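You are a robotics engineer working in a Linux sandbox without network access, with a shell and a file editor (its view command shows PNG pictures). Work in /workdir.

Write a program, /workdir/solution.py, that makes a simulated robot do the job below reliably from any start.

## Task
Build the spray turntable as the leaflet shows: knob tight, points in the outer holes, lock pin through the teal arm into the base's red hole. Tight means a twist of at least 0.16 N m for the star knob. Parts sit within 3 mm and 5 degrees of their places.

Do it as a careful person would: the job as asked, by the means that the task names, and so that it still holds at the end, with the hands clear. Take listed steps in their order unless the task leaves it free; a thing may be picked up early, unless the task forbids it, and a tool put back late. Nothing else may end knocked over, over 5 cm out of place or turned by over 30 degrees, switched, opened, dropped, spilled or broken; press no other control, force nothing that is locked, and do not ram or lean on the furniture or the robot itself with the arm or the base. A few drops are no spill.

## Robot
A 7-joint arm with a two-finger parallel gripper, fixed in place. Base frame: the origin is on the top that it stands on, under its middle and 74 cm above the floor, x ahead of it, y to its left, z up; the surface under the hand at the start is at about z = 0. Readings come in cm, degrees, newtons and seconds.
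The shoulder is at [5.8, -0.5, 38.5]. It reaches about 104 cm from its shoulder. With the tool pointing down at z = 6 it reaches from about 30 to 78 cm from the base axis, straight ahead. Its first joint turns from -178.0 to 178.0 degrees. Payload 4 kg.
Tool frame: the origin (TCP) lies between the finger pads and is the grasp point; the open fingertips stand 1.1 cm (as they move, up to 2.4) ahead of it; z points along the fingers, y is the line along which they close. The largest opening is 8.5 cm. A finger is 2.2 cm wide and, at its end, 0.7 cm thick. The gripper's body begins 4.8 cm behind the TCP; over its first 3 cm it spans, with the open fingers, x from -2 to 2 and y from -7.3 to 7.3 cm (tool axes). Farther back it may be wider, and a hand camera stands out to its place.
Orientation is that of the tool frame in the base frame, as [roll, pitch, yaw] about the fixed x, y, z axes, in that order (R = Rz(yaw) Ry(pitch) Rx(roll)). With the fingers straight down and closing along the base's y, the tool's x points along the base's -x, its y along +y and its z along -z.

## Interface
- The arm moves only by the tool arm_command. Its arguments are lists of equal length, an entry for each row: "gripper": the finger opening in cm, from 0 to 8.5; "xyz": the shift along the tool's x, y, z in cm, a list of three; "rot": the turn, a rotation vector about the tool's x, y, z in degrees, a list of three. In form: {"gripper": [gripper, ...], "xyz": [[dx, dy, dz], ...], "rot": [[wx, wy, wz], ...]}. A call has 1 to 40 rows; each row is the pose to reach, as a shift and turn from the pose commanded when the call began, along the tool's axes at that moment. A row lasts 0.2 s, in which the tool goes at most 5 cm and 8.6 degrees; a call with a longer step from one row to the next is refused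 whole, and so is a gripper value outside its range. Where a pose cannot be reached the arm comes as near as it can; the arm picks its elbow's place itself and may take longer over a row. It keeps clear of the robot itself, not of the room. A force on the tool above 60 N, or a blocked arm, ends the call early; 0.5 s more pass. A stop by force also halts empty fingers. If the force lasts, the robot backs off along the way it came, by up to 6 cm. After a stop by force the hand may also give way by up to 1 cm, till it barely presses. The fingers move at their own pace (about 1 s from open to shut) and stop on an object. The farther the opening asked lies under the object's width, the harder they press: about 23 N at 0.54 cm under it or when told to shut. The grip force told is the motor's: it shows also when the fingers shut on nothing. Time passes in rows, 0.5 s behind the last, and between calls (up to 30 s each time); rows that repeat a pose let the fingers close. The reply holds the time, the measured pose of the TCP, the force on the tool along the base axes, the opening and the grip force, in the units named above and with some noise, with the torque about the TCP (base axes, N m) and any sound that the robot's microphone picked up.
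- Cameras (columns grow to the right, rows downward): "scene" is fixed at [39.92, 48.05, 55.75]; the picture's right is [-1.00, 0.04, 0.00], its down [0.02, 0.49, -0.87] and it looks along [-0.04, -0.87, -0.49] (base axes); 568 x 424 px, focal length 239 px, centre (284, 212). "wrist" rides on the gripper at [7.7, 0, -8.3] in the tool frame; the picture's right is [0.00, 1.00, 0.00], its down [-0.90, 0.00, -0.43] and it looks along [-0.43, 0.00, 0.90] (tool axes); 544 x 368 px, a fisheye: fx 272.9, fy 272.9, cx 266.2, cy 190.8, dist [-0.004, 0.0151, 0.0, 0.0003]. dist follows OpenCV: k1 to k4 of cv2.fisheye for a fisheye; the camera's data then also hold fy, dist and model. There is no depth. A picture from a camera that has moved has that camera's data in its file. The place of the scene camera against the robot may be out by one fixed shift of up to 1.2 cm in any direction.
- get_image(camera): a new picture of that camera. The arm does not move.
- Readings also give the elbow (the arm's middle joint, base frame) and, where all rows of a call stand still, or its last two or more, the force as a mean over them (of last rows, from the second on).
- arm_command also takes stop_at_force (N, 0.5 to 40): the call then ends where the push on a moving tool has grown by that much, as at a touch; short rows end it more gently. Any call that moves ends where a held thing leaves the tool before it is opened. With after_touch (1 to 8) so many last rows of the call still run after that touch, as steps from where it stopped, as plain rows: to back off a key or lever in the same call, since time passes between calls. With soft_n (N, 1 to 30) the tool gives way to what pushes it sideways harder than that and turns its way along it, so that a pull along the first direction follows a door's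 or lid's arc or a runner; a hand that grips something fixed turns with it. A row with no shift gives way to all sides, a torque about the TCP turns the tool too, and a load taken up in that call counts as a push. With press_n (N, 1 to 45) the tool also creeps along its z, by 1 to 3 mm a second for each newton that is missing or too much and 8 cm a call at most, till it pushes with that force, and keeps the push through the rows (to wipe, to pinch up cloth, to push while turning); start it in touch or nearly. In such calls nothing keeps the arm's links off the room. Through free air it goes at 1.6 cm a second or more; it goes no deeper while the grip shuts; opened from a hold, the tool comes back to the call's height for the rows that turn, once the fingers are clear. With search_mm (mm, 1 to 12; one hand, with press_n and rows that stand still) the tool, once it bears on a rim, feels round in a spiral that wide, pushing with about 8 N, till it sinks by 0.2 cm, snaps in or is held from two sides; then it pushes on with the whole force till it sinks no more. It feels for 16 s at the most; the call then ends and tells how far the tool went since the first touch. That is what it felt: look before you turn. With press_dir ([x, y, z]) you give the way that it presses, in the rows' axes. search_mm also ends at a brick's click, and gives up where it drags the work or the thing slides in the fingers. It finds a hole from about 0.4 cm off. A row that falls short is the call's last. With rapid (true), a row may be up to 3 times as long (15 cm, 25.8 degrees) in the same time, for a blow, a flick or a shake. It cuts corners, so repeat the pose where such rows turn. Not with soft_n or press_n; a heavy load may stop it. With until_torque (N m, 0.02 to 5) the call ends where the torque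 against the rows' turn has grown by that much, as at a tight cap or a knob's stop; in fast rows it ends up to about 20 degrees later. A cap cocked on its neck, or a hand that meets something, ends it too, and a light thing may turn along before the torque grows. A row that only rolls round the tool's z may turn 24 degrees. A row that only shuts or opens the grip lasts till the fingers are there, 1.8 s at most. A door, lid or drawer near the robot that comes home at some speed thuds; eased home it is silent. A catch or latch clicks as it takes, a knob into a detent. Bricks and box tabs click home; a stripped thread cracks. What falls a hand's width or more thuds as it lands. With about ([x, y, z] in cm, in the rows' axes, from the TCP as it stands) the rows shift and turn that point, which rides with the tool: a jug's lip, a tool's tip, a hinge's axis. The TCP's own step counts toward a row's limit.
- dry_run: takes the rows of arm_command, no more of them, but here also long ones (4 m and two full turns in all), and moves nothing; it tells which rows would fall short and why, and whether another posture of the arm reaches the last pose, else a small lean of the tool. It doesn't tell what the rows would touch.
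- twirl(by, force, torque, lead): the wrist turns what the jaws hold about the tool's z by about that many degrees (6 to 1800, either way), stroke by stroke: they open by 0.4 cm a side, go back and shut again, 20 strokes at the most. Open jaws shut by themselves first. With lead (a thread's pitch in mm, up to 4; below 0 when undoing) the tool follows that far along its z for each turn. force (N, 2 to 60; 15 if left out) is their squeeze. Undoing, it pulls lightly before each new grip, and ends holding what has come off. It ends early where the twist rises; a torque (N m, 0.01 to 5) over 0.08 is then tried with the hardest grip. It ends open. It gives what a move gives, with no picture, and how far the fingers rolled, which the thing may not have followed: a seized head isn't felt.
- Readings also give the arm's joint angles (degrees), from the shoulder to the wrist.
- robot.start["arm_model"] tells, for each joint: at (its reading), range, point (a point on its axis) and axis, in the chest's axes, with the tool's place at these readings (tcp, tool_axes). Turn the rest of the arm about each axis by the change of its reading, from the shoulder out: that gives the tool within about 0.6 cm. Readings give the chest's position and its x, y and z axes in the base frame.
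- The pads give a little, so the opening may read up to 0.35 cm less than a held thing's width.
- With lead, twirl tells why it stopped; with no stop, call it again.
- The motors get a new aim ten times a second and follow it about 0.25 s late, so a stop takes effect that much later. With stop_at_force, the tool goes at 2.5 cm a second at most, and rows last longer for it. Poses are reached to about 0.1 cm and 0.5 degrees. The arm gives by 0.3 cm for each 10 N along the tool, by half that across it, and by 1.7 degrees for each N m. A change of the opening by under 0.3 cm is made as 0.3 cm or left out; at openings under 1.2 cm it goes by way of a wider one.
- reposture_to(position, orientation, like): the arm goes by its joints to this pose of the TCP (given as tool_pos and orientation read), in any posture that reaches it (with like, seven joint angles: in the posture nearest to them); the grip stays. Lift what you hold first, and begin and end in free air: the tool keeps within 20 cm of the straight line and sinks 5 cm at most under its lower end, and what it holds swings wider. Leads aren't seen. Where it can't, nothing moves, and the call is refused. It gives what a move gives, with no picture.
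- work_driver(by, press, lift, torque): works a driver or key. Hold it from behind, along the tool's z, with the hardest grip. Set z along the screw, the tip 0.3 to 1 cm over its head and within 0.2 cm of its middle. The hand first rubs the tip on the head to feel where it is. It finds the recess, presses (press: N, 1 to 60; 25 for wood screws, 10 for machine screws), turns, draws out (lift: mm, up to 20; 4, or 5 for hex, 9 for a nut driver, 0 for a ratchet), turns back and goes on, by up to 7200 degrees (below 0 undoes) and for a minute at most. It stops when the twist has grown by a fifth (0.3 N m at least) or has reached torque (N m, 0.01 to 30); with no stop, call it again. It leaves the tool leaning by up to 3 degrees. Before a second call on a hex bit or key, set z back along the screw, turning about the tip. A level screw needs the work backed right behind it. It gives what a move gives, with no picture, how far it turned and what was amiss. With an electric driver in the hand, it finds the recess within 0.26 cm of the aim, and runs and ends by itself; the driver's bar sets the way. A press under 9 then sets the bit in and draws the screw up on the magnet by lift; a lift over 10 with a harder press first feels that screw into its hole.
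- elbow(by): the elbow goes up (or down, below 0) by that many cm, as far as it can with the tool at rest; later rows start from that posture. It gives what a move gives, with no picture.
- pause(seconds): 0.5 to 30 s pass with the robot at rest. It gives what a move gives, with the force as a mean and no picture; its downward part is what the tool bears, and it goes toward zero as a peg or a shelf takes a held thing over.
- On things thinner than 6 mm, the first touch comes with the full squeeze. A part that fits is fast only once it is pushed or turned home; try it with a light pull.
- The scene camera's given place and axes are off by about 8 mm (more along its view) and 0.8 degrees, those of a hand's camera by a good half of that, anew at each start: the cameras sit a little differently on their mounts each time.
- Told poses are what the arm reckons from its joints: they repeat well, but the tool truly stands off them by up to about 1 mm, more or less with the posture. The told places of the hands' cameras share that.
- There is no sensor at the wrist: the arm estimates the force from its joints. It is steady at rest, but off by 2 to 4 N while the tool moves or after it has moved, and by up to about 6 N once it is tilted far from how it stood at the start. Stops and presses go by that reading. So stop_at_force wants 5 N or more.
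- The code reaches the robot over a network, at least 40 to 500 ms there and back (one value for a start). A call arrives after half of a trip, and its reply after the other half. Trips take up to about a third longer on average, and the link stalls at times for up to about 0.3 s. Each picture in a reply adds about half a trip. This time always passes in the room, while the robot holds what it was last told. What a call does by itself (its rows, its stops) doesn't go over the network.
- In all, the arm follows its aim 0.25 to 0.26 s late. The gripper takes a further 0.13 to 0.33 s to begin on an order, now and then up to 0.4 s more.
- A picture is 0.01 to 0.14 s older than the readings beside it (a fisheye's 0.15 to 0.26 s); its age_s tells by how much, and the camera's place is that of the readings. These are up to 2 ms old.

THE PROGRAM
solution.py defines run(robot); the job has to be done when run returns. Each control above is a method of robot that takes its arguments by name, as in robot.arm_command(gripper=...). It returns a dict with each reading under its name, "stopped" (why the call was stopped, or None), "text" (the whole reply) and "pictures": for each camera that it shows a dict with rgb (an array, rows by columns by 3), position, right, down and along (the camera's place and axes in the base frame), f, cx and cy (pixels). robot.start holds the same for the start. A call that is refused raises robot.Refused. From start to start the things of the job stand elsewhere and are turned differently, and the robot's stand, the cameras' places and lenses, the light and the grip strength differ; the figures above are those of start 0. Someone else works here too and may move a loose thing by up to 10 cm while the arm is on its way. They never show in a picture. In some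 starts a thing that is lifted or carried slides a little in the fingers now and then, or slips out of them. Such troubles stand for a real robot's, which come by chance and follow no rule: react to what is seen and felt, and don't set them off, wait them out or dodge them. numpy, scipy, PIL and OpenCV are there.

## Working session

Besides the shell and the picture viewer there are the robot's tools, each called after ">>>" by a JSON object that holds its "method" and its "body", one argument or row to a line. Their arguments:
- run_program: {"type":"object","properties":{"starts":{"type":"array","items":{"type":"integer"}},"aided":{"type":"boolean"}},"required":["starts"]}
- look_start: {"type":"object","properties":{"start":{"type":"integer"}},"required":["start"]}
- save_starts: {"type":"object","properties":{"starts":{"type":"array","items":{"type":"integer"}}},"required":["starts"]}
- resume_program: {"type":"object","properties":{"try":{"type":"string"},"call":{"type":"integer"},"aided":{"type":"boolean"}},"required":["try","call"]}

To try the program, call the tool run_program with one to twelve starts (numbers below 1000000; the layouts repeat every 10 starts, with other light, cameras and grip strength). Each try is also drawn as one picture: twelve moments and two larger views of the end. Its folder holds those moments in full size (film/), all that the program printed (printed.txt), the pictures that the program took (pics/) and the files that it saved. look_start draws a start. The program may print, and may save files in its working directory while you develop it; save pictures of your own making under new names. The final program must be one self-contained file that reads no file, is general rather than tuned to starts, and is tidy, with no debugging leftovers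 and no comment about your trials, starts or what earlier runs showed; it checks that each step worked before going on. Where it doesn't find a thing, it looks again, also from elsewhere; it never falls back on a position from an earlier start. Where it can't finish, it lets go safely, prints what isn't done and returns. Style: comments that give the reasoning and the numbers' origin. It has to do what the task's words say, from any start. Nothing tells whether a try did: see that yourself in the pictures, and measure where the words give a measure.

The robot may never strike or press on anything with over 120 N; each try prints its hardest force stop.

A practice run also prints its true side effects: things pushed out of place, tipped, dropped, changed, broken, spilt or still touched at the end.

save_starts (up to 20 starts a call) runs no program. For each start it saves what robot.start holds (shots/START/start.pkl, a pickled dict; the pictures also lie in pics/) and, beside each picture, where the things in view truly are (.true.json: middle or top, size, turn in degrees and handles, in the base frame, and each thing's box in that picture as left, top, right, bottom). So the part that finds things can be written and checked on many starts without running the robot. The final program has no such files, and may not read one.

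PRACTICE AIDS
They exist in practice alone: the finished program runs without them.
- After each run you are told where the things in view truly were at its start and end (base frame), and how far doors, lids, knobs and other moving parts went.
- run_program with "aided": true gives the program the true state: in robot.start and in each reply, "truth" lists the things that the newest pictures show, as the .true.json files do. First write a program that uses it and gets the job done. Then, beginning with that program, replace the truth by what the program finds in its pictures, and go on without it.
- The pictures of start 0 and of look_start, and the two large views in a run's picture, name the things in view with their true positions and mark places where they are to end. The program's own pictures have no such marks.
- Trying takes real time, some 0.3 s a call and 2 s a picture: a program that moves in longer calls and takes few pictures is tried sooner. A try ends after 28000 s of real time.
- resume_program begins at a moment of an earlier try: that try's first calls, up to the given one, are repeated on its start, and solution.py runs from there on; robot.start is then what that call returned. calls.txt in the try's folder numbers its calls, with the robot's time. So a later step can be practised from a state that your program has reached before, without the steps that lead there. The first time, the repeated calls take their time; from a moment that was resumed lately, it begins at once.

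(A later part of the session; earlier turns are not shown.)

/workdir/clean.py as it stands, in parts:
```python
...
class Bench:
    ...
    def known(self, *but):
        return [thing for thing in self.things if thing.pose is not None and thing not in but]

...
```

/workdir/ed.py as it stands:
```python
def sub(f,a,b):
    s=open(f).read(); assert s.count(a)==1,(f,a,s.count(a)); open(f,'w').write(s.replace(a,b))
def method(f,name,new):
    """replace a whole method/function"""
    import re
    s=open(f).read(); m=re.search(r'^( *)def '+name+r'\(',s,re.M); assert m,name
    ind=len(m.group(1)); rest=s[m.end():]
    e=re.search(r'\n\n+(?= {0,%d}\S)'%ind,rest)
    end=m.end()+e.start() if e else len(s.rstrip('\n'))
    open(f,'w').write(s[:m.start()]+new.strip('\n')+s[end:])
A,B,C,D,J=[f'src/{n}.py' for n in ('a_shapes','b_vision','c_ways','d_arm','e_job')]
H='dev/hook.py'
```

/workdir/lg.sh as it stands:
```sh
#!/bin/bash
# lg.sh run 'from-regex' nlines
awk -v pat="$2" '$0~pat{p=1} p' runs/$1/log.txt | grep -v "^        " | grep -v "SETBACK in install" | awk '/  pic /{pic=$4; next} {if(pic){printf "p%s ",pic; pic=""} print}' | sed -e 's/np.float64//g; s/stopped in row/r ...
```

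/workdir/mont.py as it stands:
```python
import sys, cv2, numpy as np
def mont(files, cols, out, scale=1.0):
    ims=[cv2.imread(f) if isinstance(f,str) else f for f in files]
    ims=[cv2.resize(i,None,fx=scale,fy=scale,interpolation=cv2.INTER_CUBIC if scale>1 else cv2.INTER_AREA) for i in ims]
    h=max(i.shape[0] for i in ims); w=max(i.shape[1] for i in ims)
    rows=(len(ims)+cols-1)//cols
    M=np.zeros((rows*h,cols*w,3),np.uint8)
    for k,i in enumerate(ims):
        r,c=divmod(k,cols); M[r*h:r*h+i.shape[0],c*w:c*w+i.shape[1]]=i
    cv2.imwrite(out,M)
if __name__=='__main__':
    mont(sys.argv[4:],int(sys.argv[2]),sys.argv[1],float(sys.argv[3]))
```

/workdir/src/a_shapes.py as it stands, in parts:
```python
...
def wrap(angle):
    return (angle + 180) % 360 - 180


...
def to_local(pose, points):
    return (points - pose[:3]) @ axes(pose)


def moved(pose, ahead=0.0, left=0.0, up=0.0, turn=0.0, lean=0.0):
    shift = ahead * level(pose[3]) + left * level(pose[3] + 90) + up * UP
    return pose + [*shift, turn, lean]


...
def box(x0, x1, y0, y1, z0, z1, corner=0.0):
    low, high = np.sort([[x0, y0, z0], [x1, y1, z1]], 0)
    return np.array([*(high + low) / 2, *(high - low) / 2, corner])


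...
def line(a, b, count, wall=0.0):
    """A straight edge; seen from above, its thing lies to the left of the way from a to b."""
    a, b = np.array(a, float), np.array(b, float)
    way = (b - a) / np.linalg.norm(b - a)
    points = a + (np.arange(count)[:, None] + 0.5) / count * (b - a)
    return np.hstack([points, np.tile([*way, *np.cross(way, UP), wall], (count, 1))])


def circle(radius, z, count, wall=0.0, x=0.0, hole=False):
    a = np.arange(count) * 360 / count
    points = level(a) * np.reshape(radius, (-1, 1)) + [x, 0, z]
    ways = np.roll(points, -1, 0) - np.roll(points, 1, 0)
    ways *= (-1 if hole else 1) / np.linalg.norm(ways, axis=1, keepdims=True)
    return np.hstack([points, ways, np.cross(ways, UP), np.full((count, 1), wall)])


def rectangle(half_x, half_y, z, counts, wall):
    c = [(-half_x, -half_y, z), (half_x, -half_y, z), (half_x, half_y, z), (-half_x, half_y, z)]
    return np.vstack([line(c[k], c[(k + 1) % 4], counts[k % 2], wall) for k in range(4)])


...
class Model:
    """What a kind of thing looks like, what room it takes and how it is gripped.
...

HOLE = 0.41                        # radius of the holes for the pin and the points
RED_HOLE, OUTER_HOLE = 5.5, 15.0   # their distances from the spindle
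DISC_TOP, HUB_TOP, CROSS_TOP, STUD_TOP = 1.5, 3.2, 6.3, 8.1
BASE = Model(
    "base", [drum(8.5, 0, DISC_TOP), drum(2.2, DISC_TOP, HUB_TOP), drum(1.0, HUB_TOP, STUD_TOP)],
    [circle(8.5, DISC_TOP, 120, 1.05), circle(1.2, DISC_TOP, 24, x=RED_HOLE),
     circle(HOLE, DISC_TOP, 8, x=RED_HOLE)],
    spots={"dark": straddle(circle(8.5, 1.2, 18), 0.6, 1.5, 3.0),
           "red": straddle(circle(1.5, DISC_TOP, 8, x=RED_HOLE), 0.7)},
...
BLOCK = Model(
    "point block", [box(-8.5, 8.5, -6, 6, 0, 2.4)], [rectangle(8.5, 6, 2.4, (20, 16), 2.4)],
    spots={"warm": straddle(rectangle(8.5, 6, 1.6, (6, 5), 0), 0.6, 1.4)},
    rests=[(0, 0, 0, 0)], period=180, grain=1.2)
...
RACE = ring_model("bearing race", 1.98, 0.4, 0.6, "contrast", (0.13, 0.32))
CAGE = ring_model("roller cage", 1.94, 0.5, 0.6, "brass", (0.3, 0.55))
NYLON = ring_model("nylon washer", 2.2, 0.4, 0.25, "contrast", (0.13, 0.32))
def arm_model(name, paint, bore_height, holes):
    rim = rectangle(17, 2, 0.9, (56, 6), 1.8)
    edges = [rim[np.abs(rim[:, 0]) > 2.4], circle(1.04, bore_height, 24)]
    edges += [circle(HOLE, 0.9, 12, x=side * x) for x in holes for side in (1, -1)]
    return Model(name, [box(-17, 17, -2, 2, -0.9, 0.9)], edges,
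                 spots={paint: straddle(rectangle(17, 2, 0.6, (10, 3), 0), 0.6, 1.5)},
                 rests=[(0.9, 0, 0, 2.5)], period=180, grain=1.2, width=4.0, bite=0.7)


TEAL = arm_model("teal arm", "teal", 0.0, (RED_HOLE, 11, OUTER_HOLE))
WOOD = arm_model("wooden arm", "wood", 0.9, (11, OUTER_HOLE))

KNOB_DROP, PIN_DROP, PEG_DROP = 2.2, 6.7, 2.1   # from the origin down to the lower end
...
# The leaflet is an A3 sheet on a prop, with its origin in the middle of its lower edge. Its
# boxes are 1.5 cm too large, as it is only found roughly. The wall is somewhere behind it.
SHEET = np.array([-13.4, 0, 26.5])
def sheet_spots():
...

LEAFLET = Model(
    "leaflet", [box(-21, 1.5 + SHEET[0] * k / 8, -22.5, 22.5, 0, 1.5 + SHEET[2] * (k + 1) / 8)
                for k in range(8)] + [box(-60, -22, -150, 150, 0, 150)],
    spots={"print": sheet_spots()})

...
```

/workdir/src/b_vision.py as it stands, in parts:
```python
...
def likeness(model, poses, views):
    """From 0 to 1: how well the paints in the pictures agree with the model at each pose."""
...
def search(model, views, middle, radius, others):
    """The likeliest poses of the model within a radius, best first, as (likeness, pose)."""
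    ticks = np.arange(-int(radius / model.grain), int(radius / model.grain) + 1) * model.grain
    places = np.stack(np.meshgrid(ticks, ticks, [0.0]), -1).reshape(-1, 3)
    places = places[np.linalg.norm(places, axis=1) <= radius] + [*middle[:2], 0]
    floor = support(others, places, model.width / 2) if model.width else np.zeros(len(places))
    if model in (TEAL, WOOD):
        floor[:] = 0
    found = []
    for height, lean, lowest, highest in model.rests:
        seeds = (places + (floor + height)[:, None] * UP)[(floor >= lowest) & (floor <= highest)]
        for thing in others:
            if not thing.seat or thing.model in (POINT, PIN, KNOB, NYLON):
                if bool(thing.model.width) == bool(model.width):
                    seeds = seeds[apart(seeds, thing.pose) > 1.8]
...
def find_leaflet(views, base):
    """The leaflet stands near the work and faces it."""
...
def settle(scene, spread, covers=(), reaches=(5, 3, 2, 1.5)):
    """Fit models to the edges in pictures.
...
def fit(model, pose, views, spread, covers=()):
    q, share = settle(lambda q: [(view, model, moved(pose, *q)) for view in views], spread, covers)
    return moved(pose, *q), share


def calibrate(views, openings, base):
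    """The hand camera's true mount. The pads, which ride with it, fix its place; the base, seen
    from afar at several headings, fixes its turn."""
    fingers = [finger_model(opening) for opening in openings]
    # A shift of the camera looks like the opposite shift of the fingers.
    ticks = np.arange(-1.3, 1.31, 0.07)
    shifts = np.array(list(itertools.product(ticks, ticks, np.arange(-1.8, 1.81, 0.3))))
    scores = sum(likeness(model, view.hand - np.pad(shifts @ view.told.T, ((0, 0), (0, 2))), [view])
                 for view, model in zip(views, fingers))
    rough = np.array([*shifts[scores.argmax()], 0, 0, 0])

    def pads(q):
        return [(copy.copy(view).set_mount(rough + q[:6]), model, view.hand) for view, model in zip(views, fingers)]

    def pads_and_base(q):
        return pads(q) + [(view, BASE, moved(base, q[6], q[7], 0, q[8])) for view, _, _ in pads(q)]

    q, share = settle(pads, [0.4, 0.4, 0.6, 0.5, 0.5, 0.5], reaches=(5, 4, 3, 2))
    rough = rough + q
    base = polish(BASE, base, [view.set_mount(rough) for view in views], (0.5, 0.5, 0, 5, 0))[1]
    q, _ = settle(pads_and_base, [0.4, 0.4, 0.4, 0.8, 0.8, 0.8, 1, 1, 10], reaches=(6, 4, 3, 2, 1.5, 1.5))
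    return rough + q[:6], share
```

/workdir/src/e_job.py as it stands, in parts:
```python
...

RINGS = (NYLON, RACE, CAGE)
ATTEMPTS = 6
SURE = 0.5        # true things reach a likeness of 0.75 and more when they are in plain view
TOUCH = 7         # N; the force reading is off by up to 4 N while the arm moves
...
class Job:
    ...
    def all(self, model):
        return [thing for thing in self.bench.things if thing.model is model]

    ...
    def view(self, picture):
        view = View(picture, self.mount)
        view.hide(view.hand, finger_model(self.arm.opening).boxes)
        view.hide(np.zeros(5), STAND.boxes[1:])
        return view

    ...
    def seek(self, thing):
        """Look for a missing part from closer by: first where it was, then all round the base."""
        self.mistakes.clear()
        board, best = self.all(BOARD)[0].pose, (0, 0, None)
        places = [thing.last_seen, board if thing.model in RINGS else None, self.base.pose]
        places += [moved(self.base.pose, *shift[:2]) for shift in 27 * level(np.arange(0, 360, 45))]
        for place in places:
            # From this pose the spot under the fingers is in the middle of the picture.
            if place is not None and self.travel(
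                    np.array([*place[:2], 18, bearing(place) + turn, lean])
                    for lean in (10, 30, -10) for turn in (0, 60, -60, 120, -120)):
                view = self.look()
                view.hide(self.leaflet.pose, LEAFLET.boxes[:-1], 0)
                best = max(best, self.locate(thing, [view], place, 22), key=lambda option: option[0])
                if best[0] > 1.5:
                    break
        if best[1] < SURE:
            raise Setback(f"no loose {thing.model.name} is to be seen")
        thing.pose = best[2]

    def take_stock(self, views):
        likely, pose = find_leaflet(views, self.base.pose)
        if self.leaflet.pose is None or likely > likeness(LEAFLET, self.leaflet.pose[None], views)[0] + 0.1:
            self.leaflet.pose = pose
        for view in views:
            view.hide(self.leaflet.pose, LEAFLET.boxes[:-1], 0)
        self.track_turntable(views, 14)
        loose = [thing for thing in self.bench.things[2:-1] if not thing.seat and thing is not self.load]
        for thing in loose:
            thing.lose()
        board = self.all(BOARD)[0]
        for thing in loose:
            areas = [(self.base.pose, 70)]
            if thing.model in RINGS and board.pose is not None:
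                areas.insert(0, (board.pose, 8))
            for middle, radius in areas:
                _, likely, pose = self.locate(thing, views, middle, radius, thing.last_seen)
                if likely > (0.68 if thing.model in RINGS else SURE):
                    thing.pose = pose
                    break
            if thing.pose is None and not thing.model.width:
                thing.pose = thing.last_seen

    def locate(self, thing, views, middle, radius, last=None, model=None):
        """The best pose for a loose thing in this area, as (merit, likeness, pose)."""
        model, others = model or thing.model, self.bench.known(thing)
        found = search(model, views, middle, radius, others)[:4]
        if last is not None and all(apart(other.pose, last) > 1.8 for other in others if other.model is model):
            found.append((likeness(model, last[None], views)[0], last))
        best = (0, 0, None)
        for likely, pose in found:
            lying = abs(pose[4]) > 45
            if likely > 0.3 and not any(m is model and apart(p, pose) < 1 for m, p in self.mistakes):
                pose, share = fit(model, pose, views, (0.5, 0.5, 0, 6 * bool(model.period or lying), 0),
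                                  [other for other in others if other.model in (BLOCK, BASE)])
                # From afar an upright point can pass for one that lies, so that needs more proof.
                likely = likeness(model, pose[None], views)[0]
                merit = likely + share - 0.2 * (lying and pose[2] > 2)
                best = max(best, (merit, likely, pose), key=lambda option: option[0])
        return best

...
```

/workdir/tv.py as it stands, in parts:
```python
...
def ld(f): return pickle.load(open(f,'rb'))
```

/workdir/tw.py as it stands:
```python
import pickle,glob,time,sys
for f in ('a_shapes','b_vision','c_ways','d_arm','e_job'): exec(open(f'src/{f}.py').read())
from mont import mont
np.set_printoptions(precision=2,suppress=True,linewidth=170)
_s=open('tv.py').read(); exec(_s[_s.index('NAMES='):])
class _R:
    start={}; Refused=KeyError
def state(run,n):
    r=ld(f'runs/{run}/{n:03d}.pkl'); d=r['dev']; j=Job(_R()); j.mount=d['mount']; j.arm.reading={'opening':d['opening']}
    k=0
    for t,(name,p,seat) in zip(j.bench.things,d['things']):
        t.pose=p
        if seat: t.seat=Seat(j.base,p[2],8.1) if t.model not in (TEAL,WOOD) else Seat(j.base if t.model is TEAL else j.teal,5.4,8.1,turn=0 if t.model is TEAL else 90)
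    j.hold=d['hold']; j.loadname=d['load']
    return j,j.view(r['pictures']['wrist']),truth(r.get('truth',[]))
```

```bash
cd /workdir && ./lg.sh 013_start33 "plan teal" 22 220; grep -h "teal arm \[" runs/013_start33/log.txt | grep "^    "; echo; ./lg.sh 011_start35 "plan teal" 8 220; grep -h "teal arm \[" runs/011_start35/log.txt | grep "^    "; cat runs/013_start3?/log.txt runs/011*/log.txt | grep confirm | sed -e 's/np.float64//g; s/\([0-9]\.[0-9][0-9]\)[0-9]*/\1/g; s/  */ /g' | grep -v 011 | cut -d' ' -f4- | cut -c1-75 | head -34
```

```text
 205 c102 plan teal arm hand [ 56.55 -37.12 2.46 319. 0. ] hold [ 4. -0. -1.56 0. 0. ] n6 
 213 c104 elbow {'by': 30} [56.49, -37.2, 11.63] F [1.3, 0.8, 0.1] o 5.36 [-33 60 7 64 -8 57 0] ['out of reach, approached as far as the arm can: row 1']
p27 213 c105 spot teal arm 0.02 [ 59.59 -39.74 0.9 319.07 -0. ] err[-0.01 -0.04 -0. ] a0.1 tilt0 
p28 215 c107 spot teal arm 0.01 [ 59.58 -39.75 0.9 319.09 -0. ] err[-0.02 -0.05 -0. ] a0.1 tilt0 
 219 c109 arm_c {'stop_at_force': 10} [56.52, -37.1, 2.37] F [0.0, -1.3, 0.7] o 5.36 [-33 68 7 63 -8 49 0] 
 222 c110 pick [ 4.03 0. -1.49 -0. 0.1 ] o3.99 
 225 c112 arm_c {} [50.63, -24.75, 11.97] F [0.0, -0.3, -0.2] o 1.29 [-30 47 -2 93 2 40 23] ['row 12: the held thing left the tool; the commanded pose is now the measured one']
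p31 244 c123 take_stock mount [-0.06 0.1 -0.49 0.08 -0.23 0.19]
 244 c125 plan teal arm hand [ 53.97 -27.93 2.46 337.07 0. ] hold [ 4. 0. -1.56 0. 0. ] n6 
p32 259 c127 spot teal arm 0.43 [ 57.46 -29.11 0.9 337.87 0. ] err[-0.14 -0.01 -1. ] a-0.1 tilt3 
p33 262 c129 spot teal arm 0.15 [ 57.32 -29.17 0.9 337.64 -0. ] err[-0.28 -0.07 -1. ] a-0.4 tilt3 
 266 c131 arm_c {'stop_at_force': 10} [53.61, -27.67, 2.44] F [0.1, -1.5, 0.6] o 5.36 [-33 61 -5 83 8 36 2] 
 268 c132 pick [ 3.98 0. -1.55 0. 0.3 ] o3.99 
p34 273 c135 measure_hold [ 3.94 -0.03 -1.46 0.17 -0.47] [ 45.59 -12.15 10.43 32.33 -0.72] err[-0.21 -0.25 -0.87] a-0.7 tilt3 
 273 c135 aim [ 45.59 -12.05 -0. 212.47 -0. ] err[ 0.09 -0.05 -0. ] a-0.5 tilt0 
p35 275 c137 measure_hold [ 3.95 -0.05 -1.47 0.17 -0.62] [ 45.58 -12.05 9.72 32.77 0.07] err[-0.12 -0.25 -0.88] a-0.2 tilt4 
 275 c137 aim [ 45.58 -12.04 -0. 212.43 -0. ] err[ 0.08 -0.04 -0. ] a-0.6 tilt0 
p36 277 c139 measure_hold [ 3.97 -0.07 -1.47 0.06 -0.63] [ 45.61 -12.08 9.64 32.14 -0.05] err[-0.19 -0.28 -0.96] a-0.9 tilt4 
 277 c139 aim [ 45.57 -12.04 -0. 212.39 -0. ] err[ 0.07 -0.04 -0. ] a-0.6 tilt0 
p37 279 c141 measure_hold [ 3.95 -0.06 -1.48 0.08 -0.62] [ 45.65 -12.04 9.74 32.68 0.33] err[-0.15 -0.24 -0.96] a-0.3 tilt4 
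 279 c141 aim [ 45.58 -12.05 -0. 212.34 -0. ] err[ 0.08 -0.05 -0. ] a-0.7 tilt0 
 283 c143 arm_c {'stop_at_force': 7} [42.14, -14.07, 8.33] F [-0.4, -0.4, 1.7] o 3.99 [-32 44 -14 118 28 20 27] ["row 8: TOUCH
        teal arm [ 59.57 -39.74   0.9  139.    -0.  ] err[-0.03 -0.04  0.  ] a0.0 tilt0
        teal arm [ 57.66 -29.49   0.9  157.07  -0.  ] err[ 0.06 -0.39 -1.  ] a-0.9 tilt3

 159 c114 plan teal arm hand [ 68.31 -25.12 2.46 313.47 0. ] hold [ 4. -0. -1.56 0. 0. ] n6 
p35 164 c116 spot teal arm 0.05 [ 71.11 -28.01 0.9 313.52 0. ] err[ 0.01 -0.01 -0. ] a0.5 tilt0 
p36 166 c118 spot teal arm 0.76 [ 70.58 -27.46 0.9 313.55 -0. ] err[-0.52 0.54 -0. ] a0.5 tilt0 
 166 c120 plan teal arm hand [ 67.83 -24.56 2.46 313.55 0. ] hold [ 4. -0. -1.56 0. -0. ] n6 
p37 169 c122 spot teal arm 0.73 [ 71.09 -27.98 0.9 313.53 0. ] err[-0.01 0.02 -0. ] a0.5 tilt0 
 169 c124 plan teal arm hand [ 68.33 -25.08 2.46 313.53 0. ] hold [ 4. 0. -1.56 0. 0. ] n6 
p38 172 c126 spot teal arm 0.01 [ 71.08 -27.98 0.9 313.5 0. ] err[-0.02 0.02 -0. ] a0.5 tilt0 
p39 173 c128 spot teal arm 0.03 [ 71.11 -27.98 0.9 313.55 0. ] err[ 0.01 0.02 -0. ] a0.5 tilt0 
        teal arm [ 71.1  -28.07   0.9  133.57  -0.  ] err[-0.   -0.07  0.  ] a0.6 tilt0
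        teal arm [ 71.06 -28.02   0.9  133.47  -0.  ] err[-0.04 -0.02 -0.  ] a0.5 tilt0
        teal arm [ 71.18 -28.21   0.9  136.87  -0.  ] err[-0.02 -0.01  0.  ] a-0.1 tilt0
confirm bearing race ((0.77), (0.85), array([-0.05, -0.06, -0.12, -0. , 0. 
confirm roller cage ((0.96), (0.60), array([ 0.04, 0.12, 0.03, 0. , -0. ]))
confirm bearing race ((0.86), (0.75), array([-0.08, -0.13, -0.11, -0. , 0. 
confirm teal arm ((0.98), (0.99), array([ 0.04, -0.01, -0.02, 0.1 , -0. ]))
confirm wooden arm ((1.0), (0.98), array([ 0.01, -0.03, -0.03, 0.34, -0. ])
confirm nylon washer ((0.85), (0.96), array([-0.05, -0. , -0.16, -0. , -0. 
confirm star knob ((1.0), (0.72), array([-0.01, 0.04, 0.12, -1.35, -0. ])) 
confirm lock pin ((0.8), (0.94), array([ 0.01, 0.06, -0.08, -0. , -0. ])) [
confirm painting point ((0.97), (0.82), array([-0.02, -0.04, 0.02, 0. , -0.
confirm painting point ((0.95), (0.77), array([-0.05, -0.03, -0.06, 0. , -0
confirm painting point ((0.95), (0.82), array([ 0.07, 0.05, 0.16, 0. , -0. 
confirm bearing race ((0.82), (0.74), array([-0.05, 0.01, -0. , 0. , -0. ])
confirm roller cage ((0.92), (0.68), array([ 0.08, -0. , 0.24, -0. , -0. ])
confirm bearing race ((0.97), (0.82), array([ 0.04, -0.01, 0.19, -0. , -0. 
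confirm teal arm ((0.98), (0.94), array([-0. , 0.04, -0.08, 0.1 , 0. ])) [ 
confirm bearing race ((0.83), (0.75), array([ 0.02, -0.02, 0.11, -0. , 0. ]
confirm roller cage ((0.93), (0.48), array([0.12, 0.01, 0.15, 0. , 0. ])) [
confirm bearing race ((0.85), (0.79), array([-0.07, -0.02, -0.08, -0. , 0. 
confirm teal arm ((1.0), (1.0), array([ 0.03, -0.04, -0.05, 0.13, -0. ])) [
confirm wooden arm ((0.99), (0.78), array([-0.02, 0.03, -0.04, -0.04, -0. ]
confirm nylon washer ((0.80), (0.97), array([ 0.03, 0.02, -0.09, -0. , -0. 
confirm star knob ((1.0), (0.78), array([ 0.04, 0. , 0.13, -2.09, -0. ])) [
confirm lock pin ((0.81), (0.89), array([ 0. , -0.03, -0.13, -0. , -0. ])) 
confirm painting point ((0.97), (0.82), array([ 0.04, -0.01, 0.12, -0. , -0
confirm painting point ((0.86), (0.78), array([-0.04, -0.06, -0.11, 0. , -0
confirm painting point ((1.0), (0.83), array([ 0. , 0.02, 0.03, -0. , -0. ]
confirm bearing race ((0.96), array([ 51.89, -11.76, 3.4 , -15.13, 0. ]), a
confirm roller cage ((0.98), array([ 52.14, -11.61, 4.05, -14.9 , 0. ]), ar
confirm bearing race ((0.98), array([ 52.11, -11.7 , 4.7 , -14.86, 0. ]), a
confirm teal arm ((1.0), array([ 51.89, -11.63, 5.4 , 313.1 , 0. ]), array(
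confirm wooden arm ((0.96), array([ 51.95, -11.56, 5.6 , 402.55, 0. ]), arr
confirm nylon washer ((1.0), array([ 51.91, -11.64, 6.5 , -15. , 0. ]), arr
confirm bearing race ((0.94), array([45.11, -4.76, 3.8 , 0.2 , 0. ]), array
confirm roller cage ((0.96), array([45.21, -4.8 , 4.05, 0.03, 0. ]), array(
```

```bash
cd /workdir && python - <<'E'
from ed import *
# denser arm edges
sub(A,"rim = rectangle(17, 2, 0.9, (56, 6), 1.8)","rim = rectangle(17, 2, 0.9, (56, 10), 1.8)")
sub(A,"edges += [circle(HOLE, 0.9, 12, x=side * x)","edges += [circle(HOLE, 0.9, 18, x=side * x)")
sub(A,"(RED_HOLE, 11, OUTER_HOLE))","(RED_HOLE, INNER_HOLE, OUTER_HOLE))")
sub(A,'''0.9, (11, OUTER_HOLE))
''','''0.9, (INNER_HOLE, OUTER_HOLE))
RINGS, BARS = (NYLON, RACE, CAGE), (TEAL, WOOD)
''')
sub(A,'''HOLE = 0.41                        # radius of the holes for the pin and the points
RED_HOLE, OUTER_HOLE = 5.5, 15.0   # their distances from the spindle''','''HOLE = 0.41                                          # radius of the holes for the pin and the points
RED_HOLE, INNER_HOLE, OUTER_HOLE = 5.5, 11.0, 15.0   # their distances from the spindle''')
sub(J,"RINGS = (NYLON, RACE, CAGE)\n","")
for f in (B,C,J):
    s=open(f).read(); open(f,'w').write(s.replace("in (TEAL, WOOD)","in BARS"))
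sub(A,'''LEAFLET = Model(
    "leaflet", [box(-21, 1.5 + SHEET[0] * k / 8, -22.5, 22.5, 0, 1.5 + SHEET[2] * (k + 1) / 8)
                for k in range(8)] + [box(-60, -22, -150, 150, 0, 150)],
    spots={"print": sheet_spots()})''','''SHEET_CORNERS = [(0, 21, 0), SHEET + (0, 21, 0), SHEET - (0, 21, 0), (0, -21, 0), (0, 21, 0)]
LEAFLET = Model(
    "leaflet", [box(-21, 1 + SHEET[0] * k / 14, -22, 22, 0, SHEET[2] * (k + 1) / 14 + (k == 13))
                for k in range(14)] + [box(-60, -22, -150, 150, 0, 150)],
    [line(a, b, 30) for a, b in zip(SHEET_CORNERS, SHEET_CORNERS[1:])], spots={"print": sheet_spots()})''')
sub(A,"boxes are 1.5 cm too large","boxes are 1 cm too large")
sub(B,'''def calibrate(views''','''def best_fit(model, starts, views, spread, covers=()):
    """Edges only pull from a few pixels off, so several starts are tried; the first is favoured."""
    best = fit(model, starts[0], views, spread, covers)
    for start in starts[1:]:
        if best[1] < 0.93:
            pose, share = fit(model, start, views, spread, covers)
            best = (pose, share) if share > best[1] + 0.03 else best
    return best


def measure(model, pose, views, covers):
    """Fit a loose thing. One that has fallen may lie propped on another, so it is also tried
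    raised and tilted, which has to fit clearly better."""
    turn = 6 * bool(model.period or abs(pose[4]) > 3)
    starts = [moved(pose, ahead) for ahead in ((0, -0.5, 0.5) if model in BARS else (0,))]
    pose, share = best_fit(model, starts, views, (0.5, 0.5, 0, turn, 0), covers)
    if model in BARS and share < 0.9:
        starts = [moved(pose, up=up, lean=lean) for up, lean in ((0, 0), (1, 3), (1, -3), (2, 7), (2, -7))]
        propped = best_fit(model, starts, views, (0.5, 0.5, 1, turn, 4), covers)
        if propped[1] > share + 0.1:
            return propped
    return pose, share


def calibrate(views''')
method(J,'locate','''
    def locate(self, thing, views, middle, radius, last=None, model=None):
        """The best pose for a loose thing in this area, with its merit: likeness plus share."""
        model, others = model or thing.model, self.bench.known(thing)
        seeds = [pose for likely, pose in search(model, views, middle, radius, others)[:4] if likely > 0.25]
        barred = [pose for kind, pose in self.mistakes if kind is model]
        barred += [other.pose for other in others if other.model is model]
        best = (0, None)
        for seed in seeds + ([] if last is None else [last]):
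            pose, share = measure(model, seed, views, [other for other in others if other.model in (BLOCK, BASE)])
            # From afar an upright point can pass for one that lies, so that needs more proof.
            merit = likeness(model, pose[None], views)[0] + share - 0.2 * (abs(pose[4]) > 45 and pose[2] > 2)
            if merit > best[0] and all(np.linalg.norm(pose[:3] - other[:3]) > 1.2 for other in barred):
                best = merit, pose
        return best
''')
sub(J,'''                _, likely, pose = self.locate(thing, views, middle, radius, thing.last_seen)
                if likely > (0.68 if thing.model in RINGS else SURE):''','''                merit, pose = self.locate(thing, views, middle, radius, thing.last_seen)
                if merit > SURE:''')
sub(J,"SURE = 0.5        # true things reach a likeness of 0.75 and more when they are in plain view","SURE = 1.15       # true things reach a merit of 1.3 to 2 when they are in plain view")
sub(J,"(0, 0, None)\n        places","(0, None)\n        places")
sub(J,"if best[1] < SURE:","if best[0] < SURE:")
sub(J,"thing.pose = best[2]","thing.pose = best[1]")
E
cat > t30.py <<'E'
exec(open('tw.py').read())
import re
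for d in sorted(glob.glob('runs/01[13]_*')):
    run=d[5:]; S=[state(run,n) for n in (1,2,3)]; j=state(run,4)[0]; W=[]
    for n in (1,2,3):
        r=ld(f'{d}/{n:03d}.pkl'); j.arm.reading={'opening':r['dev']['opening']}; W.append(j.view(r['pictures']['wrist']))
    L=[t for n in (1,2,3) for t in ld(f'{d}/{n:03d}.pkl')['truth'] if t['name']=='leaflet']
    if not L: continue
    a=L[0]['yaw']-90; tp=moved(np.array([*L[0]['centre'][:2],0,a,0]),9.65)
    l,p=find_leaflet(W,j.base.pose); q,sh=settle(lambda q:[(v,LEAFLET,moved(p,*q)) for v in W],(1.5,1.5,0,5,0),reaches=(10,8,5,3,2)); q=moved(p,*q)
    print(run,'%.2f'%l,to_local(tp,p[:3])[:2],'%.1f'%wrap(p[3]-a),'->',to_local(tp,q[:3])[:2],'%.1f'%wrap(q[3]-a),'%.2f'%sh)
for n in (32,33):
    j,v,T=state('013_start33',n); t0=time.time(); print(j.locate(j.teal,[v],j.teal.pose,12,j.teal.pose),[t.pose for t in T if t.model is TEAL],time.time()-t0)
j=state('013_start33',31)[0]; W=[state('013_start33',n)[1] for n in (29,30,31)]; print(j.locate(j.teal,W,j.base.pose,70))
E
timeout 500 python t30.py
```

```text
011_start30 0.85 [0.08 0.4 ] 0.9 -> [-0.27  0.13] -0.0 0.86
011_start35 0.82 [ 0.02 -1.03] -4.2 -> [-0.21  0.18] 0.3 0.82
011_start36 0.89 [1.07 0.09] -1.2 -> [-0.27  0.01] -0.3 0.86
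013_start32 0.80 [-0.35  0.16] 2.5 -> [-0.13 -0.14] 0.1 0.89
013_start33 0.75 [0.54 0.3 ] -0.1 -> [-0.21  0.01] 0.2 0.83
013_start37 0.82 [-0.13  0.3 ] 1.2 -> [-0.31  0.19] 0.4 0.85
(np.float64(2.0), array([ 57.67, -29.13,   1.79, 158.2 ,  -2.86])) [array([ 57.6, -29.1,   1.9, 158. ,   0. ])] 0.26422834396362305
(np.float64(1.9162343870476461), array([ 57.68, -29.14,   1.87, 158.22,  -3.01])) [array([ 57.6, -29.1,   1.9, 158. ,   0. ])] 0.2633483409881592
(np.float64(1.9867841409691631), array([ 57.68, -29.15,   1.89, 158.09,  -2.87]))
```

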